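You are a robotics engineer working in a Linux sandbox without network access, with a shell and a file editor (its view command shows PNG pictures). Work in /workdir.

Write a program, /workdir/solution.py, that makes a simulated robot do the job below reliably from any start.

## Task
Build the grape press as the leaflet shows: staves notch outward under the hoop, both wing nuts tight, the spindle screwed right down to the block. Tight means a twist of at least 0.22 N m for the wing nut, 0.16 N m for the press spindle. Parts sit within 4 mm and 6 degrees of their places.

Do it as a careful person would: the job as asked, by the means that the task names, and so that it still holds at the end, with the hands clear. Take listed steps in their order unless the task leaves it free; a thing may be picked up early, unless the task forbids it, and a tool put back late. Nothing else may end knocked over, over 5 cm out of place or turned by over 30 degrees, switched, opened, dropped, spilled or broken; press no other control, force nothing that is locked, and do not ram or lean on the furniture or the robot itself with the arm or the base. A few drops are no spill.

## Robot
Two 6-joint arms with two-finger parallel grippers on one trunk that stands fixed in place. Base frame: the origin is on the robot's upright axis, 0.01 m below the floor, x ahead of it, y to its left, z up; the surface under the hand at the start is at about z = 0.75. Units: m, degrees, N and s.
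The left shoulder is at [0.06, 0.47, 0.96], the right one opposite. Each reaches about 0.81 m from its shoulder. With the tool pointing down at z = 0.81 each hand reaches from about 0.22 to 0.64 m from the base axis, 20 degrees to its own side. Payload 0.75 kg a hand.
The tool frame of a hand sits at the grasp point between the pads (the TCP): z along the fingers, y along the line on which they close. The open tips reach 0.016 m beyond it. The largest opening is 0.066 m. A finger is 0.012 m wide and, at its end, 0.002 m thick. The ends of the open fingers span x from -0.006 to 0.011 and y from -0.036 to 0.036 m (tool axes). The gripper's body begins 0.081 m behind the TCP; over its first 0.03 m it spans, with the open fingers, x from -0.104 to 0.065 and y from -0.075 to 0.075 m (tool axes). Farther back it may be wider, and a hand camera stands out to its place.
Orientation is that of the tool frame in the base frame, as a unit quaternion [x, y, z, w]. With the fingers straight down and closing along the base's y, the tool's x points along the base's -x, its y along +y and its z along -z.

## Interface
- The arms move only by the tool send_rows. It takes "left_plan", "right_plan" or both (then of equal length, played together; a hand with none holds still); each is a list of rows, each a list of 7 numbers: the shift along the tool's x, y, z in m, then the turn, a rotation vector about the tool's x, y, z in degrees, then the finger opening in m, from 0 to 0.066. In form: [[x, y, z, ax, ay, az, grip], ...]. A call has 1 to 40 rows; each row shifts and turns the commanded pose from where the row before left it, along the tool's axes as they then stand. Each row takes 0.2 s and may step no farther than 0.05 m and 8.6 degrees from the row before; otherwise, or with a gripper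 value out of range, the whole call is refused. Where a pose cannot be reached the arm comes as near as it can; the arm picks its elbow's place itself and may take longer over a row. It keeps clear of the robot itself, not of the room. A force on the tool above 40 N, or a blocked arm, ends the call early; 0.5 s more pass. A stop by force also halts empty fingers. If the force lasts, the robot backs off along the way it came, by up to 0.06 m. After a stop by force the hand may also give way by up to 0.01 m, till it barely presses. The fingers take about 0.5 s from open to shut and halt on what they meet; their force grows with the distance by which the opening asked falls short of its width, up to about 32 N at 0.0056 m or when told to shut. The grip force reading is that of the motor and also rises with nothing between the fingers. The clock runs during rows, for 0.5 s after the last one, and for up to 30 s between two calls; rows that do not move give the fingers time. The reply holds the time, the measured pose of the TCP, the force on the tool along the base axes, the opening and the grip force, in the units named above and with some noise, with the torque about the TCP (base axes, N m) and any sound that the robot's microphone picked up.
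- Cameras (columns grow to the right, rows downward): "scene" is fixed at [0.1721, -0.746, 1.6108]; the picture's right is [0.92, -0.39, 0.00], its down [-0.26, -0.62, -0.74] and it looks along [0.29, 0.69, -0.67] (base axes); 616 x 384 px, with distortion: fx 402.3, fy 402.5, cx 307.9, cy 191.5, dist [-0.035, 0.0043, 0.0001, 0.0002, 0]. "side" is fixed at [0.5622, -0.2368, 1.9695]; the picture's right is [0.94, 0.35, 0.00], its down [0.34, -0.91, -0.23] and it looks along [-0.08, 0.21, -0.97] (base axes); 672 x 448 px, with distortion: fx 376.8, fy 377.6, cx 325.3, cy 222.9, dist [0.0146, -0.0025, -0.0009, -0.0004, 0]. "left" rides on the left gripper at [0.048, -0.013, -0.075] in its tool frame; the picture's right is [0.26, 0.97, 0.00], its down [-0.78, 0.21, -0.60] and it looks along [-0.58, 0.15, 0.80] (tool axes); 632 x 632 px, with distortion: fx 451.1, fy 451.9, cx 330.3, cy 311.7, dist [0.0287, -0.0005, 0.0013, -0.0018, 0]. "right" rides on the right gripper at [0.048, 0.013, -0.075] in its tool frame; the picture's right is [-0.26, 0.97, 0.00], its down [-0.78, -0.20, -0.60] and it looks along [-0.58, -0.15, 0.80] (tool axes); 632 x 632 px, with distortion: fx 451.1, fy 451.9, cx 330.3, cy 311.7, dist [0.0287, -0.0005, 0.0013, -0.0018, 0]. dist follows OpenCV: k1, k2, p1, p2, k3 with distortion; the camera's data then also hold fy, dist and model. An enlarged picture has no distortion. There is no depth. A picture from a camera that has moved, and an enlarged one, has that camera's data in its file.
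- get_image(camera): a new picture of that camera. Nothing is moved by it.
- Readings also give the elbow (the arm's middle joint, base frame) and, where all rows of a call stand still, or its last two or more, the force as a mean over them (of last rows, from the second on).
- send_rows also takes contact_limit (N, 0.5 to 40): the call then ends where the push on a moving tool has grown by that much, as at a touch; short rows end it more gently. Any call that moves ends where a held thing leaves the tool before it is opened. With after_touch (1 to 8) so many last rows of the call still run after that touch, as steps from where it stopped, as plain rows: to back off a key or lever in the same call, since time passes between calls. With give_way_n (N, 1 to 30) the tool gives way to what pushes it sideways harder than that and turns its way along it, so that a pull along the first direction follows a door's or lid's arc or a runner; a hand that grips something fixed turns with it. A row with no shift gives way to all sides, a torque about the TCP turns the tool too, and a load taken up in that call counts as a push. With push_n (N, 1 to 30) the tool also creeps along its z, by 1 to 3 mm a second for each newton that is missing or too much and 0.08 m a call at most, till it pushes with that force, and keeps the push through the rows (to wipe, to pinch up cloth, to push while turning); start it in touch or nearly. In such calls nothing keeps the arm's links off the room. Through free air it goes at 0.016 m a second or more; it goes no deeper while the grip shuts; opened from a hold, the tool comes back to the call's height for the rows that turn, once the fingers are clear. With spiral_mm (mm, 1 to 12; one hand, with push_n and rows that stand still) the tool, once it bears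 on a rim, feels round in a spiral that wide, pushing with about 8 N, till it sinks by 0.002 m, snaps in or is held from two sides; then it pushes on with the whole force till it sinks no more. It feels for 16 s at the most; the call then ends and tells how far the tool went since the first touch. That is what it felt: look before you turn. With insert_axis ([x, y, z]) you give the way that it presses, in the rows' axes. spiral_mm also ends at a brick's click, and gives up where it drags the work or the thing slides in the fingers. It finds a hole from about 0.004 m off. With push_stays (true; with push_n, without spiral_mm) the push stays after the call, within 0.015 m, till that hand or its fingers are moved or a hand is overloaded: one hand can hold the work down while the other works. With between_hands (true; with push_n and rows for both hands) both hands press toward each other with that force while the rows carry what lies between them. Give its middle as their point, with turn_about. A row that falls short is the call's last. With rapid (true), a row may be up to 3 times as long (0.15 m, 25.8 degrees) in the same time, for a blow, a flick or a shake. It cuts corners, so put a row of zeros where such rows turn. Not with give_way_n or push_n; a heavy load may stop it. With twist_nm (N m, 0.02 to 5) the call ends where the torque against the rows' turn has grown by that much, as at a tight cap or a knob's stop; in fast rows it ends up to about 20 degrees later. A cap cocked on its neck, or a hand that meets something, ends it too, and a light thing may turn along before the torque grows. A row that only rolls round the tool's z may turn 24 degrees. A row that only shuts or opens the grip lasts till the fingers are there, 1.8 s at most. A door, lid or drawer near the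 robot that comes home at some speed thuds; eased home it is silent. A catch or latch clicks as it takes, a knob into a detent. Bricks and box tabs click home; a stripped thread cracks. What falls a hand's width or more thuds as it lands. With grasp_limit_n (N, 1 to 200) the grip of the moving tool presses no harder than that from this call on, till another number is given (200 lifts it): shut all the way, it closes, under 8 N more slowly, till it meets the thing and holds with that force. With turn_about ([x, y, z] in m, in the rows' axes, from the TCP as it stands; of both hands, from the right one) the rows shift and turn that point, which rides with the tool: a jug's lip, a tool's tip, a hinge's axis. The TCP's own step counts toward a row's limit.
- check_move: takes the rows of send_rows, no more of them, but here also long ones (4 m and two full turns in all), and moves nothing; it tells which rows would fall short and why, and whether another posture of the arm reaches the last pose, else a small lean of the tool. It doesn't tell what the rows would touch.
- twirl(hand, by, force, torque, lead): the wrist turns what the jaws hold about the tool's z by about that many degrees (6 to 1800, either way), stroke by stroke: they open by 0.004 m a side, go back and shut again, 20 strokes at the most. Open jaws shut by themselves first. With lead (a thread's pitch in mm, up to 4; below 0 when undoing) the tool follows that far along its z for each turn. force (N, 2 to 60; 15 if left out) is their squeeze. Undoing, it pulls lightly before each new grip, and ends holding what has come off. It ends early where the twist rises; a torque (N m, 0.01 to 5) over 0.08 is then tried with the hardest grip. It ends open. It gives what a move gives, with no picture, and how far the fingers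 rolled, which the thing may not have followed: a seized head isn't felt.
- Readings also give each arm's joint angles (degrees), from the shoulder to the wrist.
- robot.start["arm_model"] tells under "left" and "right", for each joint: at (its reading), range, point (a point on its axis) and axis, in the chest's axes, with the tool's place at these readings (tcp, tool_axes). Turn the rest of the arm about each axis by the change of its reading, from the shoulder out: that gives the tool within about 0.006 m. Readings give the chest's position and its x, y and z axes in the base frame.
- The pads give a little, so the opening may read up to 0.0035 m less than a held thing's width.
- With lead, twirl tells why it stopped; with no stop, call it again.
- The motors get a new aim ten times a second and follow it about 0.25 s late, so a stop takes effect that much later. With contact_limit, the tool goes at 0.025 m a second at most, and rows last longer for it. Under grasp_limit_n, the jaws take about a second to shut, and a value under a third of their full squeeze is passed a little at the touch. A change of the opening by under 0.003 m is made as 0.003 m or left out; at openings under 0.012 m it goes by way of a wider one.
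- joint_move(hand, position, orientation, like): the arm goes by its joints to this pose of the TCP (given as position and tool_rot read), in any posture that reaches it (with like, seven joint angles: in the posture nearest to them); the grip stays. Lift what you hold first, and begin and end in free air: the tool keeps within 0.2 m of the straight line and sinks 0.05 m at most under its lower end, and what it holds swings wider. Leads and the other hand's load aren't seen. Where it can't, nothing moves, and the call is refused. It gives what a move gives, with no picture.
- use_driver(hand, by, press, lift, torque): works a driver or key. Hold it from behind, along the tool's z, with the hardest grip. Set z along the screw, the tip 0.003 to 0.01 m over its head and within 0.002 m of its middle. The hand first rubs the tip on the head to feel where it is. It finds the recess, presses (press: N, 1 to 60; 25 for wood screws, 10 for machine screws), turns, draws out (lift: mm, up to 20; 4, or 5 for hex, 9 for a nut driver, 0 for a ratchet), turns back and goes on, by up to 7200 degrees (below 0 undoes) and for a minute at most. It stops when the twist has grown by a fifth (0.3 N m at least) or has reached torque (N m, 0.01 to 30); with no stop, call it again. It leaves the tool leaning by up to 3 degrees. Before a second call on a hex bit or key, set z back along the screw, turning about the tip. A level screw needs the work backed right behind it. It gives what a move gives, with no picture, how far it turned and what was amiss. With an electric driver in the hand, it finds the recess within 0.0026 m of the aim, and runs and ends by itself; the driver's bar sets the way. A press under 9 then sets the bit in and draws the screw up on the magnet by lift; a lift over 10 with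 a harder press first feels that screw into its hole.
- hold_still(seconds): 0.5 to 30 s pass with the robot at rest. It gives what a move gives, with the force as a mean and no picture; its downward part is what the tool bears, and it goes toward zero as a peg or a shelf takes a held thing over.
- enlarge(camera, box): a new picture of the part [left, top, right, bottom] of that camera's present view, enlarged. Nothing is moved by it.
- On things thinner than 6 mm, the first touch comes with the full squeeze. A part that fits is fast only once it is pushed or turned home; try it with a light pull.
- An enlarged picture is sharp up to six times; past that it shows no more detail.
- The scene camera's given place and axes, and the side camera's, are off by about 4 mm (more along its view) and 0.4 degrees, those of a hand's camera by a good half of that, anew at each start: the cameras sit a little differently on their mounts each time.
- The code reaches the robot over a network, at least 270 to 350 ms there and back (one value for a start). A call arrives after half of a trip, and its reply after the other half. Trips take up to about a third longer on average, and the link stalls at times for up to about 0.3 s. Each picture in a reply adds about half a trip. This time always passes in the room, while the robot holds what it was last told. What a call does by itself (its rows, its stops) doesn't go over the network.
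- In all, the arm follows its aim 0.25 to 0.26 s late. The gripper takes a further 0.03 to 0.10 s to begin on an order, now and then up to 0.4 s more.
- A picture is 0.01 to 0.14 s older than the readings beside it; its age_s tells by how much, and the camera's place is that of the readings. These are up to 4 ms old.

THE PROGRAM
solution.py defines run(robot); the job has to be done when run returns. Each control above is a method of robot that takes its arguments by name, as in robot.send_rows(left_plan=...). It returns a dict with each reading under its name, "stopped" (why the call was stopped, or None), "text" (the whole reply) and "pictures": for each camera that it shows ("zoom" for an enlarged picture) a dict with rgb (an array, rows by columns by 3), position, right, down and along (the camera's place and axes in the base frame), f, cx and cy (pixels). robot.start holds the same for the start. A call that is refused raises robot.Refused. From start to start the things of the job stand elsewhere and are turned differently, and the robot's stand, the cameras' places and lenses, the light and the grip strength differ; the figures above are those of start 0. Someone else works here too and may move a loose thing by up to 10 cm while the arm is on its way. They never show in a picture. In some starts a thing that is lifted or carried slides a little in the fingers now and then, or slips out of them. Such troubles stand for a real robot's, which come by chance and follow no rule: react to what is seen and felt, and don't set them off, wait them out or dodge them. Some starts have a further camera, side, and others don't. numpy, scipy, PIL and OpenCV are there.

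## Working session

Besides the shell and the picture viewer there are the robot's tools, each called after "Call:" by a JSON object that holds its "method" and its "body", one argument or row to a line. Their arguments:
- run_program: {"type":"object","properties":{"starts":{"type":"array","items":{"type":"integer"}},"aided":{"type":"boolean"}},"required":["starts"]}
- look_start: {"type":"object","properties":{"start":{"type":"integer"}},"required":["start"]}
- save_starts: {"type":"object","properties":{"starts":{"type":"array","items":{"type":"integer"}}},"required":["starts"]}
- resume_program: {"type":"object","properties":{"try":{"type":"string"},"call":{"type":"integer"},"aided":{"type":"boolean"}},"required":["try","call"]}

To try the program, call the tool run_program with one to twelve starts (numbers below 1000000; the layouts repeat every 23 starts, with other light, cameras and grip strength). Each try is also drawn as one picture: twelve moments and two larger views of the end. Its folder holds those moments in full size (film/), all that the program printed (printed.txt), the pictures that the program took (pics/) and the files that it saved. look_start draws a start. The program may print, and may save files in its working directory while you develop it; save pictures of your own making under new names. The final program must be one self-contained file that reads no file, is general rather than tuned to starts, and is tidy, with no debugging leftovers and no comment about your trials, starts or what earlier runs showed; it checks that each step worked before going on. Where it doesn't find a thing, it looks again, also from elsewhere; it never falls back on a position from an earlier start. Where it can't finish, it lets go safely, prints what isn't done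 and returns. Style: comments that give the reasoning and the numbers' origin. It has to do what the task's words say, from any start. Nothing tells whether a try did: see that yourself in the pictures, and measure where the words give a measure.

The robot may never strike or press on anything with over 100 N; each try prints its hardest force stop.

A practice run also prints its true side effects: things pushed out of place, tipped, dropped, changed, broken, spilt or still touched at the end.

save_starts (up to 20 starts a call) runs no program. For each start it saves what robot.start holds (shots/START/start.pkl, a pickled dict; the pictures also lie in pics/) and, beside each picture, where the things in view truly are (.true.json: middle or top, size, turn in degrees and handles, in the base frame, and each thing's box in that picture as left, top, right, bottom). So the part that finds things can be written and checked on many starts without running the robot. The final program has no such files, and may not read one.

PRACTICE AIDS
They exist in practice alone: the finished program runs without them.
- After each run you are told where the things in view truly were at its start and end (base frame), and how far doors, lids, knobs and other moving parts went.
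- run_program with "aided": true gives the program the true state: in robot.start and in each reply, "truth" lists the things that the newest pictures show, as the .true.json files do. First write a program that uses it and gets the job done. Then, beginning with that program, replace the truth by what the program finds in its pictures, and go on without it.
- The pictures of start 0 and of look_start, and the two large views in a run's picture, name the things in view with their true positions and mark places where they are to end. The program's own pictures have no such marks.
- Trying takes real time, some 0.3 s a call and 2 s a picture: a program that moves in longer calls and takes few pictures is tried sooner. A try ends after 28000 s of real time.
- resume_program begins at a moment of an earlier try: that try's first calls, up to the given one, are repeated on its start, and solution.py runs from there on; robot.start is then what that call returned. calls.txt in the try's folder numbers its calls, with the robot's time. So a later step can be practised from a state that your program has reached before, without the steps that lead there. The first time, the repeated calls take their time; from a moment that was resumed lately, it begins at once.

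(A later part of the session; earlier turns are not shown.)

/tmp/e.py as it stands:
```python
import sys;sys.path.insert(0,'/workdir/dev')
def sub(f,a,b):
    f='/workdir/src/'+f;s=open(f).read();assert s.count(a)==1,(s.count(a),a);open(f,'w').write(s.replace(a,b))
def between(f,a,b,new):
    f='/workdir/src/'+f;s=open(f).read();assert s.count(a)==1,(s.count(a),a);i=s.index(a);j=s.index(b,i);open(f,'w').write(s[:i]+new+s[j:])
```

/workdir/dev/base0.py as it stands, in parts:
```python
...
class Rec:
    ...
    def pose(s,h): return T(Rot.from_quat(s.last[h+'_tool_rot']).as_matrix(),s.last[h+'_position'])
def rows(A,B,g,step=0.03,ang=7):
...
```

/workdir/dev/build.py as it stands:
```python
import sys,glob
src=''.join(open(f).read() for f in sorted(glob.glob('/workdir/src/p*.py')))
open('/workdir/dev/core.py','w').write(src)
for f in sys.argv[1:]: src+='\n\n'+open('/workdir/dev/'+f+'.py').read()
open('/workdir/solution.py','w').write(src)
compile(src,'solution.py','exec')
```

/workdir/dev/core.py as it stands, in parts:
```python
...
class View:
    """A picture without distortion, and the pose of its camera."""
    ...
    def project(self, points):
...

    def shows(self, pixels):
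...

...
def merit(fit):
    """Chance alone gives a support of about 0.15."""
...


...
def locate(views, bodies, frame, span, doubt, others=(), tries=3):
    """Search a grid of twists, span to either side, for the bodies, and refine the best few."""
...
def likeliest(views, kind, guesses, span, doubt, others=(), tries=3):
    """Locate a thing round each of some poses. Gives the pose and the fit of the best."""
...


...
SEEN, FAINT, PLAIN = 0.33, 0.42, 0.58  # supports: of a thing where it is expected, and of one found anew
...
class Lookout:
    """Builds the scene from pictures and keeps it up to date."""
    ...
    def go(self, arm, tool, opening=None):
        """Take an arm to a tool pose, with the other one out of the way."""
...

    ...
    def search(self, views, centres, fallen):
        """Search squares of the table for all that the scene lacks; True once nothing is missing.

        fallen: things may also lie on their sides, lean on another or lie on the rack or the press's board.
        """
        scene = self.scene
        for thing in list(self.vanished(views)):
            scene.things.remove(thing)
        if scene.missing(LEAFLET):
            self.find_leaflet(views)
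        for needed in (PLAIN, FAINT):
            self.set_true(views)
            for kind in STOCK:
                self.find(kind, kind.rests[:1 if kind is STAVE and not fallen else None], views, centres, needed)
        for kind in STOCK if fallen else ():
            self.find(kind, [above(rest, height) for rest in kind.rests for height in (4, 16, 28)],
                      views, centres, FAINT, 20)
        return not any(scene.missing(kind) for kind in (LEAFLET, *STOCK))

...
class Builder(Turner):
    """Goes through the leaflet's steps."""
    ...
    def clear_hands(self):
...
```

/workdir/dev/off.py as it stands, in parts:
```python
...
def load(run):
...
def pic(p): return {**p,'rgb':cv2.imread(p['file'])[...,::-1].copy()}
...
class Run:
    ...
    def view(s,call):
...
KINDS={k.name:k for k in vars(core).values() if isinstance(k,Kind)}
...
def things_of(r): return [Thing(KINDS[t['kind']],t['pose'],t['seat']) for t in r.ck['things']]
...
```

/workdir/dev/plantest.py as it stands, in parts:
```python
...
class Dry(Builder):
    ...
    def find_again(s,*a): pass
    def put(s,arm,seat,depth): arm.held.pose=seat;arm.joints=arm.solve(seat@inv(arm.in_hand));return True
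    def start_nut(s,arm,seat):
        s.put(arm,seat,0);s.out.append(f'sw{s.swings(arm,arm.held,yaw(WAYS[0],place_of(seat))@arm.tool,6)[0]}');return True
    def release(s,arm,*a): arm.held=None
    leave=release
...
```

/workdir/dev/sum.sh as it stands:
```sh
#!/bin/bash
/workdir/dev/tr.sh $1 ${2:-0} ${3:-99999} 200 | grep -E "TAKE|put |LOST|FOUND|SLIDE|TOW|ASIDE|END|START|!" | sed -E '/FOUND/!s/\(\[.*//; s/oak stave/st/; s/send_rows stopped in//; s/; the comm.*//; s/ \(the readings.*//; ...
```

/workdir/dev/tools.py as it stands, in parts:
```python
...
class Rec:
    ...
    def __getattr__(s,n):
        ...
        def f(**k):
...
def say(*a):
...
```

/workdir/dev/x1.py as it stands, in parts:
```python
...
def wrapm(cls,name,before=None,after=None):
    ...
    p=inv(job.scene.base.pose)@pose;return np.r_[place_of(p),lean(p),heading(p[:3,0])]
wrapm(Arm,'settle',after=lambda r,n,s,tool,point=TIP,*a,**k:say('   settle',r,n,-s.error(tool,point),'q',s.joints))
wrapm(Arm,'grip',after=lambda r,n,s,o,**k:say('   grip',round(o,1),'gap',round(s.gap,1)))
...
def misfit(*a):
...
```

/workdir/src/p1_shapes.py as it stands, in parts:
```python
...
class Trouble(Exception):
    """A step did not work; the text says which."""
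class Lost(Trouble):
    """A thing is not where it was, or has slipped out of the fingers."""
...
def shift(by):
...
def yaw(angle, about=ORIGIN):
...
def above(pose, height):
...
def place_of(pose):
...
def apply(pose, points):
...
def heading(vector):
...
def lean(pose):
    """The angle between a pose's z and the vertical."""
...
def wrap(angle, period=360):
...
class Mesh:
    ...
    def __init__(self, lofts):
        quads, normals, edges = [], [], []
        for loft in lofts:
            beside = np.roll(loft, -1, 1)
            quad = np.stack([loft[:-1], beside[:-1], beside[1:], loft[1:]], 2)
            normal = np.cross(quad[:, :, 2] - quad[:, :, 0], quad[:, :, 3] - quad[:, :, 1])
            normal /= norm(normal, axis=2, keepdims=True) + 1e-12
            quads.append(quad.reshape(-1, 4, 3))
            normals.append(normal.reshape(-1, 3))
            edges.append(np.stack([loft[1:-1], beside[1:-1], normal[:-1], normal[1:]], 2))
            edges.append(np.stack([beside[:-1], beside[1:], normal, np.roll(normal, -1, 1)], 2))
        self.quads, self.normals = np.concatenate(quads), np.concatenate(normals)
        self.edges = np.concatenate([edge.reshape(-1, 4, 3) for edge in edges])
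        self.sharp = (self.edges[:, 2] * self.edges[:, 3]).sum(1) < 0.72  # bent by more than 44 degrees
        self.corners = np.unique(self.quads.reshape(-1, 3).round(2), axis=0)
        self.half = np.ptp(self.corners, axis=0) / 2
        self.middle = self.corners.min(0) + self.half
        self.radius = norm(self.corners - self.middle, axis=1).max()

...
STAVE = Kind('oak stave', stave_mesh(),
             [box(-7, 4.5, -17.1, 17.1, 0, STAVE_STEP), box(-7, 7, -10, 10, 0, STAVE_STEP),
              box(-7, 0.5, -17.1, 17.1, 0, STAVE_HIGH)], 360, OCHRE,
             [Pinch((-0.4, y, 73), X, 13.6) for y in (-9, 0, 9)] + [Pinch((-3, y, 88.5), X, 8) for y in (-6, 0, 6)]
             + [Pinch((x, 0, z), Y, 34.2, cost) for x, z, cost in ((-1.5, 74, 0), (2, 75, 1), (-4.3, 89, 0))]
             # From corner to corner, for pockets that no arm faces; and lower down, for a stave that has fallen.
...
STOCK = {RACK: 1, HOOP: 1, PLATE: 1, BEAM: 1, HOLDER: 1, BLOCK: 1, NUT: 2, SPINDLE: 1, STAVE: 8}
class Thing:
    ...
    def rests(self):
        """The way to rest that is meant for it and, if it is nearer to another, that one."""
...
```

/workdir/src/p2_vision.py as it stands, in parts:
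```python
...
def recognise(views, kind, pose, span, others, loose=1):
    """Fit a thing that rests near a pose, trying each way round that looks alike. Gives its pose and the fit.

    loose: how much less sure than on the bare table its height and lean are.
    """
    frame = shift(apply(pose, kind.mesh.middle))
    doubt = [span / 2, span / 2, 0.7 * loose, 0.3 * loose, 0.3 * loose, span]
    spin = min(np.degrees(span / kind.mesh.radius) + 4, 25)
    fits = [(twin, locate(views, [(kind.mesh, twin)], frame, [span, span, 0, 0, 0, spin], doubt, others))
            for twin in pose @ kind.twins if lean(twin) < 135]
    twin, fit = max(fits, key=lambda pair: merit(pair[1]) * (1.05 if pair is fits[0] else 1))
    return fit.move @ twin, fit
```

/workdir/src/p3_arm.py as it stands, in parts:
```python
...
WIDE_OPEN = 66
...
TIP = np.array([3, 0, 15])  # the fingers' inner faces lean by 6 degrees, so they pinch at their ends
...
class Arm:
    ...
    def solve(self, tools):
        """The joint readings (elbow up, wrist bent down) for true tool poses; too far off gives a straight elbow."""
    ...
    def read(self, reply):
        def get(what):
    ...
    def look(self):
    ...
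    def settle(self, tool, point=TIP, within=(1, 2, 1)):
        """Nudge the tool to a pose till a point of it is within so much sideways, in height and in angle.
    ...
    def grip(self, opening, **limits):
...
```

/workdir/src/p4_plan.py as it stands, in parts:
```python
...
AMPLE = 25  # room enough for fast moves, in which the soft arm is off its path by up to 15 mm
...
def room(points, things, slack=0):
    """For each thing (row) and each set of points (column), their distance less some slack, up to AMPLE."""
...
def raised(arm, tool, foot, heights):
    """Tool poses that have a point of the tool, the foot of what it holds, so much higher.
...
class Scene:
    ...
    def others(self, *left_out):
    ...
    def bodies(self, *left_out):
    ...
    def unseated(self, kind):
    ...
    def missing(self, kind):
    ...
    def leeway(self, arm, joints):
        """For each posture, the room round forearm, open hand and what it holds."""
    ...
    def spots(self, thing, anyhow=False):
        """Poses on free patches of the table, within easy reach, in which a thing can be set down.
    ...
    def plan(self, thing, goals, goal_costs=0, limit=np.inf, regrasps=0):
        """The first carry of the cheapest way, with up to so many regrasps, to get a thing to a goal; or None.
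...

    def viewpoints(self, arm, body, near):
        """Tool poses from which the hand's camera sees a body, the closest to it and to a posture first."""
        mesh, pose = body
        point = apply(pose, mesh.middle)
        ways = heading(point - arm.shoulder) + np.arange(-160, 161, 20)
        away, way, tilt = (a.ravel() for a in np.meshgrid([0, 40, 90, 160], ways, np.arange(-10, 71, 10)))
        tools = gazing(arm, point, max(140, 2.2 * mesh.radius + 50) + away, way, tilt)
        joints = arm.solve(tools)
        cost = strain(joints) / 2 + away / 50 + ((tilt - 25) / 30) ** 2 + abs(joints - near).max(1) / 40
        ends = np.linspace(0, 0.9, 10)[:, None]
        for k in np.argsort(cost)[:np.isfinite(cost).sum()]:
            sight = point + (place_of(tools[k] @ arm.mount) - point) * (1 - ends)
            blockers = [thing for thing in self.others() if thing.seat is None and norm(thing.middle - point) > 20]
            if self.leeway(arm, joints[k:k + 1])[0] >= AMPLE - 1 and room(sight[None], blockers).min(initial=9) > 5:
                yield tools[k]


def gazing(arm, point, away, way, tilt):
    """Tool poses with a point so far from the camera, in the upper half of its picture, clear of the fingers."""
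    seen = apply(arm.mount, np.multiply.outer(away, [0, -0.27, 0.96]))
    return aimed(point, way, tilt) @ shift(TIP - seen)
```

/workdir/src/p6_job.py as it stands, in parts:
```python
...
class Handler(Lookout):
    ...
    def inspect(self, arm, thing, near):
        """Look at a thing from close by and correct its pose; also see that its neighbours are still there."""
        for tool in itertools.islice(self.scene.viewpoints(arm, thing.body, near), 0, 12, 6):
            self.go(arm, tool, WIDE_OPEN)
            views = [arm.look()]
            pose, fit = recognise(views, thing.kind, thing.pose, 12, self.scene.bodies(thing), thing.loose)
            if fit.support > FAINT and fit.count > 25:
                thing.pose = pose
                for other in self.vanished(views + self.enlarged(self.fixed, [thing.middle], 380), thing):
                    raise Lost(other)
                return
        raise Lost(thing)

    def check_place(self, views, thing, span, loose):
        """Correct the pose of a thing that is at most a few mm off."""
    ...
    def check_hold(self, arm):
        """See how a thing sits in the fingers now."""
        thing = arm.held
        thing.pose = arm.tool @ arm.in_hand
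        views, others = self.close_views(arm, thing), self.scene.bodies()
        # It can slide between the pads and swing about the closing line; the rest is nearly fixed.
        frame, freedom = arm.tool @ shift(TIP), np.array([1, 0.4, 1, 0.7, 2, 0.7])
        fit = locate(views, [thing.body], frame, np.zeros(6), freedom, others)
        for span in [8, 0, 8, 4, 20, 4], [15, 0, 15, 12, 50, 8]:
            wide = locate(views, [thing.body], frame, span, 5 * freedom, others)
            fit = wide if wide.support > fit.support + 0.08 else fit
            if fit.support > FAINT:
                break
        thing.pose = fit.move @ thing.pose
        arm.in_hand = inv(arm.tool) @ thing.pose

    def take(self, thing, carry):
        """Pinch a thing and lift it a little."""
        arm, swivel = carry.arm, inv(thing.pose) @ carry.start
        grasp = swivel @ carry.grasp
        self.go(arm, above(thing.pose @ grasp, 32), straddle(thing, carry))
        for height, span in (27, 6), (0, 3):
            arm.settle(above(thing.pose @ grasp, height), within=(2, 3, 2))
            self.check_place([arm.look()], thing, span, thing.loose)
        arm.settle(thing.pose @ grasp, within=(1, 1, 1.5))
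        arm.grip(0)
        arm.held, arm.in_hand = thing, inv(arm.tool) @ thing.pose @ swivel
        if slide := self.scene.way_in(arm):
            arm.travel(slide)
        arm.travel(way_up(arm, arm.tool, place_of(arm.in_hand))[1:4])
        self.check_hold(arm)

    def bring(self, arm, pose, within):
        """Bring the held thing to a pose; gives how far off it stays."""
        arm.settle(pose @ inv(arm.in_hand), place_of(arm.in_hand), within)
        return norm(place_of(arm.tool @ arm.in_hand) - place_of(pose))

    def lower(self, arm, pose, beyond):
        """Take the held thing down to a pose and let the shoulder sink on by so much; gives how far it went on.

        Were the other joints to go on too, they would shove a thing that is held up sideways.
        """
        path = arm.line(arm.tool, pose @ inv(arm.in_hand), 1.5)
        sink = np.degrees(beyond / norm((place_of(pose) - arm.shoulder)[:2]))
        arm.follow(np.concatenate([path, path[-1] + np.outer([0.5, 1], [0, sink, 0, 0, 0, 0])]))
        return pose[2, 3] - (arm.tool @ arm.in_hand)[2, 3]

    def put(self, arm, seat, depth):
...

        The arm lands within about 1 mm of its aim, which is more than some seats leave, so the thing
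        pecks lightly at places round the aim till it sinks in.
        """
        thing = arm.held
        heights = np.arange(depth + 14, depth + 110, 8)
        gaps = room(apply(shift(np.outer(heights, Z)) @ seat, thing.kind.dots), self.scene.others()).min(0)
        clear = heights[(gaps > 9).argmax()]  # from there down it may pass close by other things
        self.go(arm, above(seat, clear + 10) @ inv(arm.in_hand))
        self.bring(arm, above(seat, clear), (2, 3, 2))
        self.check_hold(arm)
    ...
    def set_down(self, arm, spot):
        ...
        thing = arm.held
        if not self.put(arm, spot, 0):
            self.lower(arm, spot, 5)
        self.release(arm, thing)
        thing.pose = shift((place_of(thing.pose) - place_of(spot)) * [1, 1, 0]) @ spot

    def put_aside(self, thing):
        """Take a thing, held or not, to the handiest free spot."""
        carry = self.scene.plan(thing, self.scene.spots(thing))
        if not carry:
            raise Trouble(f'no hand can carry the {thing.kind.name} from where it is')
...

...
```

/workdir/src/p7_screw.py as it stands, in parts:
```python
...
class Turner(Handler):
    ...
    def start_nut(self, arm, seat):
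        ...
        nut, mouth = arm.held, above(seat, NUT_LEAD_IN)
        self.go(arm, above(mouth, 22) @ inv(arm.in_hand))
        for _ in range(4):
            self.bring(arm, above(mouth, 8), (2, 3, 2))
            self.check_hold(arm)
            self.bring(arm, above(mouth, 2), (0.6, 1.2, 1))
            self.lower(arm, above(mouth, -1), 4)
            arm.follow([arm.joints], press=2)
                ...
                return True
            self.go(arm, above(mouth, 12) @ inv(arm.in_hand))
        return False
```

View /tmp/m.png

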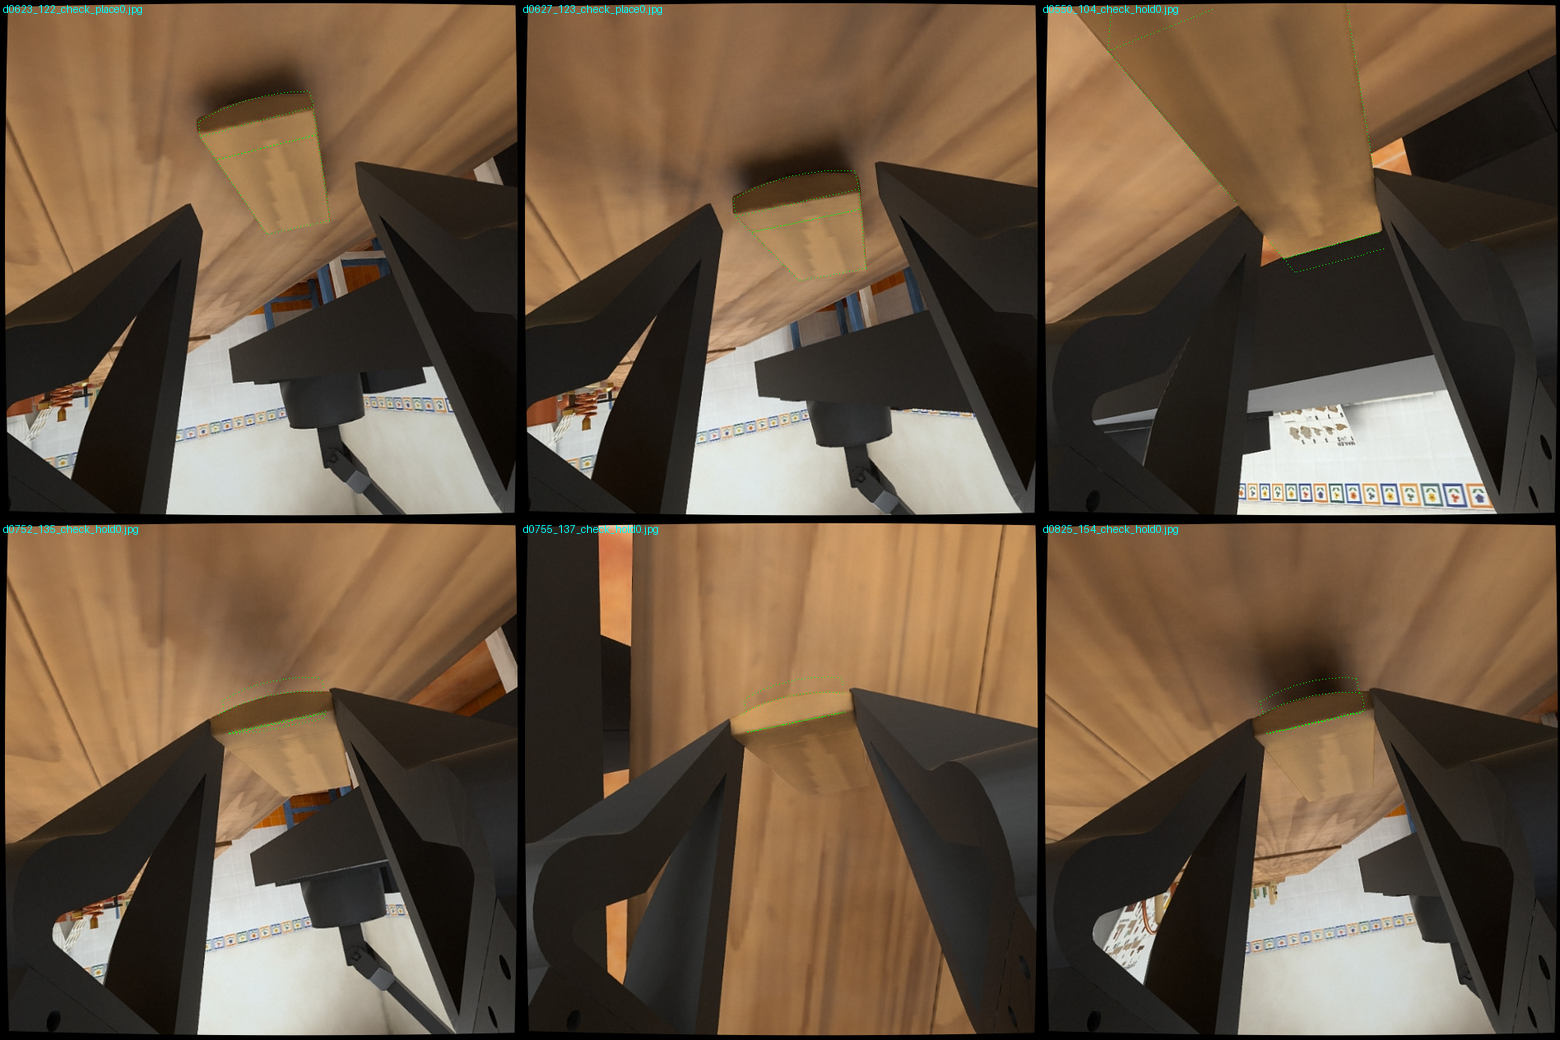

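```bash
cd /workdir; cat > /tmp/ed3.py <<'E'
exec(open('/tmp/e.py').read())
sub('p1_shapes.py','''            normal /= norm(normal, axis=2, keepdims=True) + 1e-12
''','''            normal = np.where(normal.any(2, keepdims=True), normal, np.roll(normal, 1, 0))  # no area, no bend
            normal /= norm(normal, axis=2, keepdims=True) + 1e-12
''')
E
python3 /tmp/ed3.py; python3 dev/build.py; cat > dev/t1.py <<'E'
from off import *
for k in KINDS.values(): print(k.name,(norm(k.mesh.normals,axis=1)<.9).sum(),end='; ')
out=[]
for run,lo in(('038_start38',240),('038_start34',300),('038_start25',100)):
    r=Run(run);G={};fixed=[t for t in things_of(r) if not t.kind.pinches]
    for p in r.P:
        if p['call']<lo: continue
        for t in r.L[p['call']][2].get('truth',[]):
            if t['name']=='oak stave' and t['tilt']==90 and t['centre'][2]*1000<r.base[2,3]+10: G.setdefault((round(t['centre'][0],3),round(t['centre'][1],3),t['yaw']),[]).append(p)
    for (x,y,w),ps in G.items():
        c=np.array([x*1000,y*1000,r.base[2,3]]);V=[]
        for p in ps:
            v=r.view(p['call']);v.call=p['call'];v.cam=p['cam'];v.meta={k:x for k,x in p.items() if k!='state'}
            if not p['zoom'] and v.shows(v.project(c)) and not any(norm(u.pose[:3,3]-v.pose[:3,3])<10 for u in V): V.append(v)
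        if len(V)<3: continue
        poses=[shift(c)@yaw(w+d)@STAVE.rests[i] for i in(1,2) for d in(0,180)]
        F=[[locate([v],[(STAVE.mesh,q)],shift(c),[5,5,0,0,0,4],[3,3,1,.3,.3,3],[t.body for t in fixed]) for q in poses] for v in V]
        M=np.array([[merit(f) for f in row] for row in F]);b=M.sum(0).argmax();print('\n',run,x,y,w,'best',b)
        for v,row,m in zip(V,F,M):
            print('  ',v.call,v.cam,round(norm(place_of(v.pose)-c)),'sup',round(row[b].support,2),row[b].count,m,'' if m.argmax()==b else 'X')
            out.append(dict(run=run,call=v.call,meta=v.meta,cam=v.pose,free=cv2.imencode('.png',v.free)[1],pose=row[b].move@poses[b],group=(x,y,w)))
pickle.dump(out,open('lying.pkl','wb'))
E
dev/py t1.py
```

```text
press base 0; pressing plate 0; oak stave 0; iron hoop 0; pressing block 0; press beam 0; wing nut 0; press spindle 0; stave rack 0; spindle holder 0; leaflet 0; platform 0; 
 038_start38 0.26 0.029 63.0 best 2
   268 right 477 sup 0.06 65 [-0.35 -0.8  -0.76 -0.87] X
   270 right 550 sup 0.06 67 [-0.46 -0.9  -0.72 -0.69] X
   272 right 446 sup 0.06 87 [-0.46 -0.98 -0.88 -0.75] X
   350 left 328 sup 0.25 52 [ 0.23 -0.18  0.69  0.89] X
   355 left 305 sup 0.22 100 [-0.35 -0.37  0.73  0.46] 
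   358 left 295 sup 0.22 97 [-0.26 -0.48  0.69  0.55] 
   361 left 313 sup 0.23 104 [-0.25 -0.28  0.85  0.63] 
   414 right 270 sup 0.14 95 [-0.54 -0.21 -0.12 -0.4 ] 
   418 right 248 sup 0.11 157 [-0.84 -0.45 -0.47 -0.94] X
   420 right 230 sup 0.09 161 [-1.18 -0.55 -0.79 -0.84] X
   425 right 258 sup 0.07 159 [-1.15 -0.98 -0.97 -1.11] 
   540 right 173 sup 0.04 188 [-1.58 -1.59 -1.54 -1.69] 
   545 right 117 sup 0.02 210 [-1.88 -1.97 -1.83 -1.83] X
   547 right 98 sup 0.02 337 [-2.39 -2.44 -2.34 -2.28] X

 038_start38 0.406 -0.216 15.0 best 0
   565 right 97 sup 0.04 341 [-2.11 -2.   -2.09 -2.11] X
   570 right 169 sup 0.07 213 [-1.21 -1.35 -1.29 -1.34] 
   572 right 169 sup 0.06 201 [-1.26 -1.15 -1.32 -1.23] X
   582 right 487 sup 0.14 84 [-0.05 -0.23 -0.3  -0.37] 
   584 right 463 sup 0.16 94 [ 0.12 -0.42 -0.47 -0.59] 
   586 right 443 sup 0.12 103 [-0.31 -0.62 -0.65 -0.65] 
   590 right 168 sup 0.08 227 [-1.08 -1.17 -1.32 -1.28] 
   595 right 158 sup 0.06 210 [-1.28 -1.47 -1.43 -1.36] 
   598 right 148 sup 0.23 118 [0.87 0.41 1.07 0.89] X

 038_start38 0.286 -0.003 -149.0 best 1
   618 right 173 sup 0.06 209 [-1.55 -1.33 -1.67 -1.3 ] X
   623 right 163 sup 0.04 178 [-1.62 -1.49 -1.53 -1.54] 
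   627 right 150 sup 0.29 117 [1.4  1.53 1.46 1.41] 
   637 right 480 sup 0.11 83 [-0.5  -0.4  -0.62 -0.69] 
   639 right 526 sup 0.1 82 [-0.57 -0.48 -0.67 -0.79] 
   641 right 446 sup 0.06 80 [-0.86 -0.8  -0.78 -0.94] X

 038_start38 0.277 0.018 -171.0 best 3
   766 right 212 sup 0.06 189 [-1.37 -1.69 -1.6  -1.28] 
   768 right 202 sup 0.05 136 [-1.22 -1.09 -1.08 -1.19] X
   778 right 485 sup 0.06 58 [-0.53 -0.28 -0.64 -0.65] X
   780 right 537 sup 0.06 64 [-0.6  -0.74 -0.76 -0.74] X
   782 right 449 sup 0.08 87 [-0.78 -0.84 -0.98 -0.68] 
   784 right 171 sup 0.03 201 [-1.8  -1.85 -1.66 -1.76] X
   789 right 114 sup 0.04 213 [-1.79 -1.71 -1.61 -1.61] 
   791 right 93 sup 0.03 319 [-2.32 -2.22 -2.23 -2.2 ] 

 038_start38 0.408 -0.214 -165.0 best 1
   810 right 170 sup 0.06 208 [-1.38 -1.32 -1.43 -1.59] 
   814 right 163 sup 0.06 192 [-1.45 -1.25 -1.28 -1.33] 
   816 right 149 sup 0.28 119 [1.35 1.41 1.49 1.55] X

 038_start38 0.287 -0.013 13.0 best 3
   839 right 164 sup 0.06 207 [-1.43 -1.49 -1.37 -1.29] 
   846 right 152 sup 0.28 119 [1.3  1.28 1.38 1.47] 
   856 right 481 sup 0.09 71 [-0.4  -0.31 -0.37 -0.48] X
   858 right 526 sup 0.1 66 [-0.28 -0.55 -0.55 -0.38] X
   860 right 446 sup 0.1 85 [-0.49 -0.62 -0.58 -0.5 ] X
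   867 right 116 sup 0.05 170 [-1.58 -1.39 -1.46 -1.29] 
   869 right 95 sup 0.03 329 [-2.3  -2.07 -2.24 -2.26] X

 038_start38 0.406 -0.211 15.0 best 0
   881 right 96 sup 0.03 339 [-2.15 -2.05 -2.18 -2.2 ] X
   886 right 168 sup 0.04 212 [-1.66 -1.64 -1.54 -1.52] X
   888 right 167 sup 0.07 203 [-1.1  -1.34 -1.33 -1.31] 
   898 right 485 sup 0.15 84 [ 0.01 -0.24 -0.36 -0.28] 
   900 right 467 sup 0.15 93 [ 0.03 -0.44 -0.5  -0.49] 
   902 right 441 sup 0.15 103 [-0.05 -0.45 -0.54 -0.7 ] 
   904 right 171 sup 0.07 209 [-1.15 -1.31 -1.39 -1.35] 
   909 right 163 sup 0.05 200 [-1.35 -1.22 -1.26 -1.02] X
   911 right 153 sup 0.28 121 [1.48 1.33 1.54 1.57] X

 038_start34 0.435 -0.185 88.0 best 1
   671 right 211 sup 0.13 165 [-0.95 -0.23 -0.9  -0.85] 
   673 right 228 sup 0.12 193 [-1.37 -0.46 -0.97 -1.15] 
   683 right 518 sup 0.12 72 [-0.51 -0.27 -0.34 -0.35] 
   685 right 473 sup 0.07 86 [-0.74 -0.73 -0.45 -0.37] X
   687 right 472 sup 0.12 76 [-0.21 -0.24  0.19 -0.2 ] X
   706 left 335 sup 0.11 134 [-0.83 -0.48 -0.92 -0.84] 
   718 left 310 sup 0.12 134 [-0.15 -0.35  0.42  0.52] X
   730 right 170 sup 0.09 209 [-1.07 -0.87 -0.91 -0.83] X
   735 right 162 sup 0.12 172 [-0.28 -0.38 -0.5  -0.35] X
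   737 right 146 sup 0.29 120 [ 1.68  1.54 -0.08 -0.1 ] X

 038_start34 0.288 -0.003 30.0 best 3
   755 right 169 sup 0.05 204 [-1.48 -1.47 -1.47 -1.37] 
   760 right 113 sup 0.03 146 [-1.51 -1.45 -1.48 -1.48] X
   762 right 89 sup 0.07 231 [-1.64 -1.41 -1.42 -1.18] 

 038_start34 0.373 -0.183 12.0 best 1
   966 right 169 sup 0.04 219 [-1.94 -1.64 -1.58 -1.64] X
   968 right 164 sup 0.03 235 [-2.08 -1.83 -1.85 -1.91] 
   972 right 163 sup 0.02 191 [-1.84 -1.73 -1.67 -1.7 ] X
   974 right 146 sup 0.26 125 [1.38 1.28 1.21 1.31] X
   984 right 487 sup 0.11 58 [-0.34 -0.28 -0.31 -0.28] X
   986 right 465 sup 0.14 87 [-0.43 -0.06 -0.45 -0.4 ] 
   988 right 443 sup 0.09 71 [-0.76 -0.54 -0.49 -0.39] X
   1016 right 497 sup 0.11 74 [-0.27 -0.33 -0.43 -0.65] X
   1018 right 454 sup 0.12 105 [-0.7  -0.29 -0.36 -0.44] 
   1030 left 673 sup 0.16 50 [-0.32  0.07 -0.46 -0.46] 
   1044 right 170 sup 0.03 210 [-1.82 -1.71 -1.67 -1.72] X
   1049 right 168 sup 0.1 179 [-0.7  -0.68 -1.38 -1.39] 
   1051 right 153 sup 0.1 124 [-0.63 -0.53 -0.66 -0.65] 

 038_start34 0.289 -0.005 28.0 best 0
   1073 right 168 sup 0.05 216 [-1.48 -1.46 -1.47 -1.45] X
   1078 right 162 sup 0.06 174 [-1.16 -1.39 -1.54 -1.27] 
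   1080 right 146 sup 0.3 131 [ 1.69  1.6  -1.02 -0.94] 

 038_start34 0.288 -0.001 29.0 best 0
   1095 right 170 sup 0.05 220 [-1.5  -1.5  -1.46 -1.43] X
   1100 right 161 sup 0.06 173 [-1.14 -1.31 -1.38 -1.3 ] 
   1102 right 147 sup 0.29 133 [ 1.59  1.58 -0.76 -0.81] 

 038_start34 0.287 -0.004 29.0 best 0
   1113 right 148 sup 0.29 110 [ 1.5   1.63 -0.38 -0.39] X
   1118 right 170 sup 0.05 221 [-1.54 -1.52 -1.47 -1.4 ] X
   1123 right 162 sup 0.06 166 [-1.15 -1.39 -1.33 -1.15] X

 038_start34 0.288 -0.001 -151.0 best 3
   1144 right 170 sup 0.05 198 [-1.57 -1.66 -1.52 -1.47] 
   1149 right 141 sup 0.02 202 [-1.84 -1.84 -1.82 -1.83] X
   1151 right 115 sup 0.03 240 [-2.   -2.03 -1.97 -1.93] 

 038_start34 0.29 0.005 29.0 best 1
   1163 left 463 sup 0.12 92 [-0.77 -0.31 -0.8  -0.66] 
   1165 left 461 sup 0.05 87 [-0.98 -0.95 -1.08 -1.03] 
   1167 left 527 sup 0.19 81 [-0.59  0.33 -0.67 -0.58] 
   1171 right 170 sup 0.05 209 [-1.52 -1.5  -1.48 -1.44] X
   1176 right 142 sup 0.02 210 [-1.79 -1.89 -1.81 -1.84] X
   1178 right 116 sup 0.02 242 [-1.92 -1.98 -1.87 -2.01] X

 038_start34 0.407 -0.237 -152.0 best 2
   1211 right 498 sup 0.11 70 [-0.57 -0.6  -0.36 -0.34] X
   1213 right 450 sup 0.09 84 [-0.68 -0.65 -0.58 -0.64] 
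   1215 right 456 sup 0.07 82 [-0.83 -0.5  -0.71 -0.7 ] X
   1217 right 174 sup 0.04 221 [-1.81 -1.74 -1.65 -1.62] X
   1222 right 138 sup 0.02 188 [-1.86 -1.74 -1.84 -1.83] X
   1224 right 113 sup 0.02 212 [-2.11 -2.01 -1.96 -1.99] 

 038_start34 0.7 -0.015 -164.0 best 0
   1739 right 617 sup 0.11 42 [-0.27 -0.46 -0.32 -0.35] 
   1742 right 573 sup 0.09 66 [-0.47 -0.28 -0.62 -0.57] X
   1744 right 566 sup 0.13 37 [-0.14 -0.31 -0.45 -0.36] 

 038_start25 0.311 0.163 -87.0 best 2
   157 left 507 sup 0.11 44 [-0.36 -0.47 -0.27 -0.37] 
   159 left 498 sup 0.13 69 [-0.35 -0.2  -0.15 -0.32] 
   189 right 595 sup 0.17 56 [-0.08  0.45  0.14  0.34] X
   203 left 493 sup 0.13 68 [-0.03 -0.07 -0.13 -0.21] X
   205 left 426 sup 0.09 66 [-0.51 -0.6  -0.45 -0.65] 
   215 left 353 sup 0.25 57 [0.12 0.33 0.72 0.76] X
   220 left 335 sup 0.27 58 [0.05 0.37 0.94 0.77] 
   226 left 343 sup 0.19 70 [-0.18  0.04  0.34  0.13] 
   497 left 166 sup 0.07 193 [-1.65 -1.56 -1.05 -1.25] 
   502 left 136 sup 0.02 237 [-1.91 -1.97 -1.96 -1.79] X
   504 left 109 sup 0.02 232 [-2.14 -2.01 -1.94 -1.92] X
```

```bash
cd /workdir; sed -i 's/c=np.array(\[x\*1000,y\*1000,r.base\[2,3\]\])/c=np.array([x*1000,y*1000,r.base[2,3]])+off/; s/r=Run(run);G={}/r=Run(run);off=np.r_[apply(r.base,-10*X)[:2]-np.array([t for t in r.truth if t["name"]=="press base"][0]["centre"][:2])*1000,0];print(off);G={}/; s/for d in(0,180)/for d in(90,270)/' dev/t1.py; dev/py t1.py > /tmp/o; head -45 /tmp/o | cut -c1-90; grep -c X /tmp/o; grep -c sup /tmp/o
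```

```text
press base 0; pressing plate 0; oak stave 0; iron hoop 0; pressing block 0; press beam 0; 
0
0Traceback (most recent call last):
  File "/workdir/dev/t1.py", line 5, in <module>
    r=Run(run);off=np.r_[apply(r.base,-10*X)[:2]-np.array([t for t in r.truth if t["name"]=="press base"][0]["centre"][:2])*1000,0];print(off);G={};fixed=[t for t in things_of(r) if not t.kind.pinches]
                                                          ~~~~~~~~~~~~~~~~~~~~~~~~~~~~~~~~~~~~~~~~~~~~~~~^^^
IndexError: list index out of range
```

```bash
cd /workdir; python3 - <<'E'
import re
s=open('dev/t1.py').read()
s=re.sub(r'off=np.r_.*?print\(off\);','off=0;',s)
s=s.replace("        poses=[shift(c)@yaw(w+d)@STAVE.rests[i] for i in(1,2) for d in(90,270)]\n","""        q,f=likeliest(V,STAVE,[shift(c)@yaw(w+d)@STAVE.rests[1] for d in(0,90)],[25,25,0,0,0,8],[20,20,1,.3,.3,8]);print(q[:2,3]+q[:2,2]*48-c[:2],wrap(heading(q[:3,2])-w),f.support)
        poses=q@STAVE.twins
""")
open('dev/t1.py','w').write(s)
E
dev/py t1.py > /tmp/o; head -48 /tmp/o | cut -c1-90; grep -c X /tmp/o; grep -c sup /tmp/o
```

```text
press base 0; pressing plate 0; oak stave 0; iron hoop 0; pressing block 0; press beam 0; 

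 038_start38 0.26 0.029 63.0 best 2
   268 right 477 sup 0.72 53 [3.23 3.73 4.18 4.04] 
   270 right 550 sup 0.7 68 [3.27 3.87 4.57 4.24] 
   272 right 446 sup 0.71 93 [4.81 4.67 5.43 5.62] X
   350 left 328 sup 0.85 52 [4.35 3.73 5.07 4.24] 
   355 left 305 sup 0.75 130 [6.26 6.1  6.88 5.61] 
   358 left 295 sup 0.86 124 [6.42 5.98 7.94 5.37] 
   361 left 313 sup 0.79 138 [6.52 6.43 7.47 5.35] 
   414 right 270 sup 0.63 118 [2.64 3.15 5.16 4.44] 
   418 right 248 sup 0.62 167 [3.28 3.73 6.03 5.84] 
   420 right 230 sup 0.58 164 [2.6  3.66 5.47 5.06] 
   425 right 258 sup 0.71 140 [3.67 4.67 6.62 6.13] 
   540 right 173 sup 0.77 196 [4.6  6.94 8.7  8.32] 
   545 right 117 sup 0.84 118 [6.48 5.   7.49 7.36] 
   547 right 98 sup 0.38 156 [4.09 5.22 2.86 2.97] X
[3.25 0.08] -89.47115253460977 0.3922603

 038_start38 0.406 -0.216 15.0 best 2
   565 right 97 sup 0.5 125 [3.65 4.04 3.91 3.89] X
   570 right 169 sup 0.65 194 [4.74 4.21 7.03 6.36] 
   572 right 169 sup 0.63 172 [3.42 3.15 6.34 5.62] 
   582 right 487 sup 0.75 69 [4.4  4.19 5.02 4.92] 
   584 right 463 sup 0.75 80 [4.22 4.62 5.39 5.34] 
   586 right 443 sup 0.82 80 [4.3  4.94 5.96 5.55] 
   590 right 168 sup 0.7 205 [5.03 4.31 7.88 6.74] 
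   595 right 158 sup 0.58 140 [2.59 1.96 5.13 4.83] 
   598 right 148 sup 0.63 126 [1.59 1.2  5.37 2.24] 
[1.38 1.94] -90.30001356768338 0.4393849

 038_start38 0.286 -0.003 -149.0 best 2
   618 right 173 sup 0.81 145 [3.8  4.05 7.97 6.44] 
   623 right 163 sup 0.77 178 [4.95 4.15 8.3  6.22] 
   627 right 150 sup 0.77 129 [2.48 1.66 7.   2.7 ] 
   637 right 480 sup 0.68 69 [4.26 3.77 4.37 4.7 ] X
   639 right 526 sup 0.75 68 [4.49 3.6  4.92 4.77] 
   641 right 446 sup 0.68 79 [4.06 4.16 4.74 4.89] X
[ 3.46 -2.11] -89.51531980419759 0.4043719

 038_start38 0.277 0.018 -171.0 best 3
   766 right 212 sup 0.74 179 [6.27 4.54 5.66 7.95] 
   768 right 202 sup 0.59 189 [4.93 5.63 5.92 6.12] 
   778 right 485 sup 0.58 74 [3.32 2.88 3.65 3.69] 
   780 right 537 sup 0.85 67 [4.97 4.33 5.45 5.75] 
   782 right 449 sup 0.65 86 [4.32 3.31 4.27 4.67] 
   784 right 171 sup 0.7 156 [4.67 2.93 6.63 6.88] 
   789 right 114 sup 0.64 117 [2.89 4.69 5.34 5.27] X
39
120
```

```bash
cd /workdir; cat > dev/t2.py <<'E'
from off import *
D=pickle.load(open('lying.pkl','rb'));G={}
def view(d):
    v=View(pic(d['meta']));v.pose=d['cam'];v.free=v.open=cv2.imdecode(d['free'],0);return v
for d in D: G.setdefault((d['run'],d['group']),[]).append(d)
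for key,ds in G.items():
    V=[view(d) for d in ds];p=ds[0]['pose'];out=[]
    for gain in (1,3):
      for v in V: m=v.image.mean(2,keepdims=True);v.image=m+gain*(v.image-m)
      M=[]
      for d,v in zip(ds,V):
        c=shift(apply(d['pose'],STAVE.mesh.middle))
        F=[locate([v],[(STAVE.mesh,q)],c,[5,5,0,0,0,4],[3,3,1,.3,.3,3]) for q in d['pose']@STAVE.twins];M.append([merit(f) for f in F]+[F[0].support])
      out.append(np.array(M))
    print(key[0][-2:],end=' ')
    for k,(d,v) in enumerate(zip(ds,V)):
        e=apply(inv(d['pose']),place_of(v.pose))-STAVE.mesh.middle
        if norm(e)<230: print(f"| {d['call']} {e[0]:.0f},{abs(e[1]):.0f},{e[2]:.0f}:",*[f'{M[k,0]-M[k,1:4].max():.1f}/{M[k,4]:.2f}'.replace('0.','.') for M in out],end=' ')
    print()
E
dev/py t2.py
```

```text
38 | 420 -132,85,-155: .4/.58 .4/.63 | 540 -101,19,-127: .5/.78 -.2/.75 | 545 -85,9,-65: -.2/.83 -.0/.92 | 547 -57,11,-68: -2.3/.38 -3.2/.39 
38 | 565 -64,10,-62: -.1/.54 .0/.68 | 570 -99,41,124: .7/.66 .6/.67 | 572 -76,42,142: .8/.64 .4/.64 | 590 -97,82,104: 1.4/.71 1.1/.71 | 595 -72,15,136: .3/.58 -.1/.61 | 598 -47,16,140: 2.0/.65 2.3/.69 
38 | 618 -101,17,131: 1.8/.83 1.1/.84 | 623 -74,17,138: 1.8/.76 2.4/.88 | 627 -48,15,137: 2.1/.76 2.6/.83 
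38 | 766 -161,80,-102: 1.9/.78 1.9/.87 | 768 -156,113,-35: -.2/.60 -.8/.65 | 784 -103,6,-128: .2/.70 .1/.75 | 789 -84,17,-64: .2/.67 -.0/.87 | 791 -56,17,-63: -.6/.51 -.1/.82 
38 | 810 -103,30,126: .6/.62 .6/.63 | 814 -79,10,138: .4/.53 .3/.59 | 816 -51,12,139: 1.8/.60 1.5/.64 
38 | 839 -75,19,138: .3/.55 .0/.55 | 846 -45,14,138: -.4/.29 .0/.36 | 867 -83,17,66: .1/.70 .0/.71 | 869 -55,16,67: -.4/.64 -.7/.68 
38 | 881 -58,7,66: -.0/.68 -.2/.74 | 886 -99,40,-124: 1.1/.68 .9/.69 | 888 -77,41,-139: 1.0/.62 .9/.64 | 904 -101,17,129: 1.8/.85 1.1/.84 | 909 -77,9,138: 1.9/.80 2.1/.83 | 911 -49,10,139: 2.0/.81 2.2/.84 
34 | 671 -134,132,81: 1.1/.73 1.3/.76 | 673 -162,107,107: 1.3/.76 1.6/.84 | 730 -107,20,128: 1.1/.68 1.2/.73 | 735 -89,16,131: -.0/.59 .0/.67 | 737 -61,13,130: -.1/.50 -.3/.56 
34 | 755 -104,5,130: .7/.72 .9/.76 | 760 -87,10,66: .0/.67 .4/.77 | 762 -59,11,57: -.9/.51 -.0/.74 
34 | 966 -149,61,25: .4/.72 .3/.81 | 968 -152,23,41: .3/.85 .3/.86 | 972 -95,1,-131: .9/.60 1.1/.65 | 974 -62,6,-132: 1.4/.53 .9/.57 | 1044 -107,1,-130: .9/.65 1.2/.69 | 1049 -89,22,135: 2.0/.66 2.2/.67 | 1051 -60,19,140: -1.2/.44 -1.2/.44 
34 | 1073 -103,9,-129: .4/.55 .4/.58 | 1078 -88,18,-130: .3/.55 .5/.58 | 1080 -61,16,-130: .1/.39 .3/.42 
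34 | 1095 -105,3,129: .3/.63 .5/.69 | 1100 -89,11,130: .1/.57 .7/.66 | 1102 -62,10,131: -.5/.45 .1/.52 
34 | 1113 -65,10,132: 1.7/.73 1.8/.86 | 1118 -105,3,129: .4/.61 .5/.66 | 1123 -90,11,131: .5/.57 .4/.61 
34 | 1144 -105,11,129: .9/.79 .9/.87 | 1149 -132,20,27: -.1/.77 .1/.86 | 1151 -105,17,23: .1/.73 .1/.85 
34 | 1171 -103,8,131: -.3/.54 -.3/.60 | 1176 -132,16,26: .2/.76 .0/.76 | 1178 -106,16,26: -.0/.73 -.3/.71 
34 | 1217 -141,69,60: .8/.65 .9/.73 | 1222 -126,18,19: -.1/.76 .0/.92 | 1224 -102,17,19: .4/.80 .1/.90 
34 
25 | 497 -103,20,118: 1.8/.79 1.7/.84 | 502 -125,20,20: .1/.83 -.1/.90 | 504 -98,18,19: -.0/.83 -.1/.84 
```

```bash
cd /workdir; cat > /tmp/ed4.py <<'E'
exec(open('/tmp/e.py').read())
between('p4_plan.py','    def viewpoints(','        mesh, pose = body','''    def viewpoints(self, arm, body, near):
        """Tool poses from which the hand's camera sees a body: one close to it and to a posture, then from other sides."""
''')
between('p4_plan.py','        ends = np.linspace(0, 0.9, 10)[:, None]','def gazing(','''        sights = place_of(tools @ arm.mount) - point
        blockers = [thing for thing in self.others() if norm(thing.middle - point) > 10]
        while np.isfinite(cost).any():
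            k = cost.argmin()
            cost[k] = np.inf
            sight = point + np.outer(np.linspace(0.15, 1, 24), sights[k])
            if room(sight[None], blockers).min() > 3 and self.leeway(arm, joints[k:k + 1])[0] >= AMPLE - 1:
                yield tools[k]
                cost += 8 * np.maximum(sights @ sights[k] / norm(sights, axis=1) / norm(sights[k]) - 0.3, 0)


''')
between('p6_job.py','        for tool in itertools.islice(self.scene.viewpoints','                thing.pose = pose','''        # Which way round a fallen thing lies shows only from some sides.
        views, wanted = [], 1 if len(thing.rests) == 1 else 3
        for tool in itertools.islice(self.scene.viewpoints(arm, thing.body, near), wanted + 1):
            self.go(arm, tool, WIDE_OPEN)
            views = (views + [arm.look()])[-wanted:]
            pose, fit = recognise(views, thing.kind, thing.pose, 12, self.scene.bodies(thing), thing.loose)
            if len(views) == wanted and fit.support > FAINT and fit.count > 25:
''')
sub('p6_job.py','''fit = wide if wide.support > fit.support + 0.08 else fit''','''fit = wide if wide.support > fit.support + 0.08 and merit(wide) > merit(fit) else fit''')
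between('p2_vision.py','''    fits = [(twin, locate(views''','''    return fit.move @ twin, fit''','''    # The way it is thought to lie has a small start. It stands on its head only where something props it.
    odds = np.where(lean(pose @ kind.twins) < 135, 1, 0.85 * (loose > 1))
    odds[0] = 1.05
    fits = [(odd, twin, locate(views, [(kind.mesh, twin)], frame, [span, span, 0, 0, 0, spin], doubt, others))
            for odd, twin in zip(odds, pose @ kind.twins) if odd]
    _, twin, fit = max(fits, key=lambda found: found[0] * merit(found[2]))
''')
between('p6_job.py','''        for height, span in (27, 6), (0, 3):''','''        arm.grip(0)''','''        for height, span, within in (27, 6, (2, 3, 2)), (0, 3, (2, 3, 2)), (0, 0, (1, 1, 1.5)):
            if arm.settle(raised(arm, thing.pose @ grasp, TIP, height), within=within) > 6:
                arm.balks.append(arm.solve(thing.pose @ grasp))
                raise Lost(thing)  # something is in the way that the scene doesn't have there
            if span:
                self.check_place([arm.look()], thing, span, thing.loose)
''')
sub('p6_job.py','''self.go(arm, above(thing.pose @ grasp, 32), straddle''','''self.go(arm, raised(arm, thing.pose @ grasp, TIP, 32), straddle''')
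between('p6_job.py','''    def bring(''','''    def lower(''','''    def carry(self, arm, seat, height):
        """Take the held thing from afar to some height over a seat, and see how it is held there."""
        self.go(arm, raised(arm, seat @ inv(arm.in_hand), place_of(arm.in_hand), height + 10))
        self.bring(arm, seat, height, (2, 3, 2))
        self.check_hold(arm)

    def bring(self, arm, seat, height, within):
        """Take the held thing the last bit to some height over a seat; gives how far off it stays."""
        foot = place_of(arm.in_hand)
        return arm.settle(raised(arm, seat @ inv(arm.in_hand), foot, height), foot, within)

''')
between('p6_job.py','''        self.go(arm, above(seat, clear + 10) @ inv(arm.in_hand))''','''    def release(''','''        self.carry(arm, seat, clear)
        if clear > heights[0]:
            self.bring(arm, seat, clear - 3, (1.5, 3, 1.5))
            self.bring(arm, seat, heights[0] + 2, (2, 3, 2))
            self.check_hold(arm)
        self.bring(arm, seat, heights[0], (1.2, 2, 1.5))
        for attempt in range(14):
            aim = shift(apply(yaw(137.5 * attempt), 0.5 * np.sqrt(max(attempt - 2, 0)) * X)) @ seat
            if self.bring(arm, aim, depth + 2, (0.6, 1.2, 0.8)) > 6 and attempt > 1:
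                break  # something is in the way
            if not depth or self.lower(arm, above(aim, depth - 1), 6) > 2.5:
                for beyond in (5, 14, 25):  # what rubs gets a firmer push, of up to 8 N
                    if self.lower(arm, seat, beyond) > -1.8:
                        break
                self.check_hold(arm)
                if (misfit(thing.kind, thing.pose, seat) < [3, 2.5, 5, 5]).all():
                    return True
            self.bring(arm, seat, depth + 5, (2, 3, 2))
            self.check_hold(arm)
        arm.balks.append(arm.solve(seat @ inv(arm.in_hand)))
        return False

''')
between('p6_job.py','''        if not self.put(arm, spot, 0):''','''        self.release(arm, thing)
        thing.pose = shift''','''        self.carry(arm, spot, 16)
        self.bring(arm, spot, 5, (3, 2, 1))
        self.lower(arm, spot, 6)
        self.check_hold(arm)
''')
sub('p6_job.py','''        carry = self.scene.plan(thing, self.scene.spots(thing))
''','''        scene = self.scene
        carry = scene.plan(thing, scene.spots(thing)) or scene.plan(thing, scene.spots(thing, anyhow=True))
''')
between('p7_screw.py','''        self.go(arm, above(mouth, 22) @ inv(arm.in_hand))''','''            self.lower(arm, above(mouth, -1), 4)''','''        for _ in range(4):
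            self.carry(arm, mouth, 9)
            self.bring(arm, mouth, 2, (0.6, 1.2, 1))
''')
sub('p7_screw.py','''            self.go(arm, above(mouth, 12) @ inv(arm.in_hand))
''','')
import re
for f in ('p6_job.py','p7_screw.py'):
    s=open('/workdir/src/'+f).read().replace('def carry(','def hover(').replace('self.carry(','self.hover(');open('/workdir/src/'+f,'w').write(s)
s=open('/workdir/dev/x1.py').read()
s=s.replace("say('   settle',r,n,","say('   settle',round(r,1),n,")
s+='''
# practice drops: the fingers open for a moment at a random row of a carry
DROP={};SKIP=False;RNG=np.random.default_rng(os.getpid())
def _plan_drop(s,th,c):
    k=th.kind.name.split()[-1];STATE['drop']=None
    if RNG.random()<DROP.get(k,0) and not STATE.get('dropped'): STATE['drop']=4 if RNG.random()<DROP.get('low',.3) else int(RNG.integers(8,DROP.get('rows',60)));STATE['arm']=c.arm
wrapm(Handler,'take',before=_plan_drop)
wrapm(Handler,'lower',before=lambda *a:STATE.update(drop=None))
def _send_rows(s,**k):
    f=Rec.__getattr__(s,'send_rows');a=STATE.get('arm');key=a and a.name+'_plan'
    if STATE.get('drop') is not None and a.held and key in k:
        n=STATE['drop'];STATE['drop']-=len(k[key])
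        if STATE['drop']<=0:
            STATE.update(drop=None,dropped=1);say('DROP');rows=[list(r) for r in k[key][:min(n+2,35)]]+[[0]*7 for _ in range(5)]
            for r in rows[max(n-1,0):-3]: r[6]=min(a.gap/1000+.008,.066)
            r=f(**{key:rows});r['stopped']='dev drop';return r
    return f(**k)
Rec.send_rows=_send_rows
_install2=Builder.install
def install2(s,kind,goals,*a):
    STATE['dropped']=0
    try: _install2(s,kind,goals,*a)
    except Trouble as e:
        if not(SKIP and kind is STAVE) or 'dev stop' in str(e): raise
        say('GAVE UP',e);print('gave up',STATE['n'],e);s.clear_hands()
        if not s.scene.missing(STAVE): s.scene.unseated(STAVE)[-1].seat=np.eye(4)
        else: STOCK[STAVE]-=s.scene.missing(STAVE)
    if kind is STAVE and SKIP and not s.scene.unseated(STAVE): raise Trouble('dev stop')
Builder.install=install2
_search2=Lookout.search
def pack(v): return dict(call=v.call,pose=v.pose.copy(),free=cv2.imencode('.png',v.free)[1])
wrapm(View,'__init__',after=lambda r,n,s,p:setattr(s,'call',STATE['n']))
def _dump(views,n,s,*a):
    if s.scene and len(s.scene.things)>2: pickle.dump(dict(views=[pack(v) for v in views],points=a[0],things=[(t.kind.name,t.pose,t.seat) for t in s.scene.things]),open(f"sv_{STATE['n']}.pkl",'wb'))
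wrapm(Lookout,'survey',after=_dump)
'''
open('/workdir/dev/x1.py','w').write(s)
E
python3 /tmp/ed4.py; sed -i 's/TOW|/DROP|GAVE|/' dev/sum.sh; sed -i 's/    def put(s,arm,seat,depth):/    def set_down(s,arm,spot): s.put(arm,spot,0);arm.held=None\n&/' dev/plantest.py; python3 dev/build.py; (dev/py plantest.py psHbBnSF 1 0 26 41 > /tmp/o1 2>&1 &  dev/py plantest.py psHbBnSF 1 11 15 2 > /tmp/o2 2>&1; wait); cat /tmp/o1 /tmp/o2
```

```text
Still running in the background as job /tmp/bash_jobs.1000/0a7b11a6b14e (pid 13616).
```

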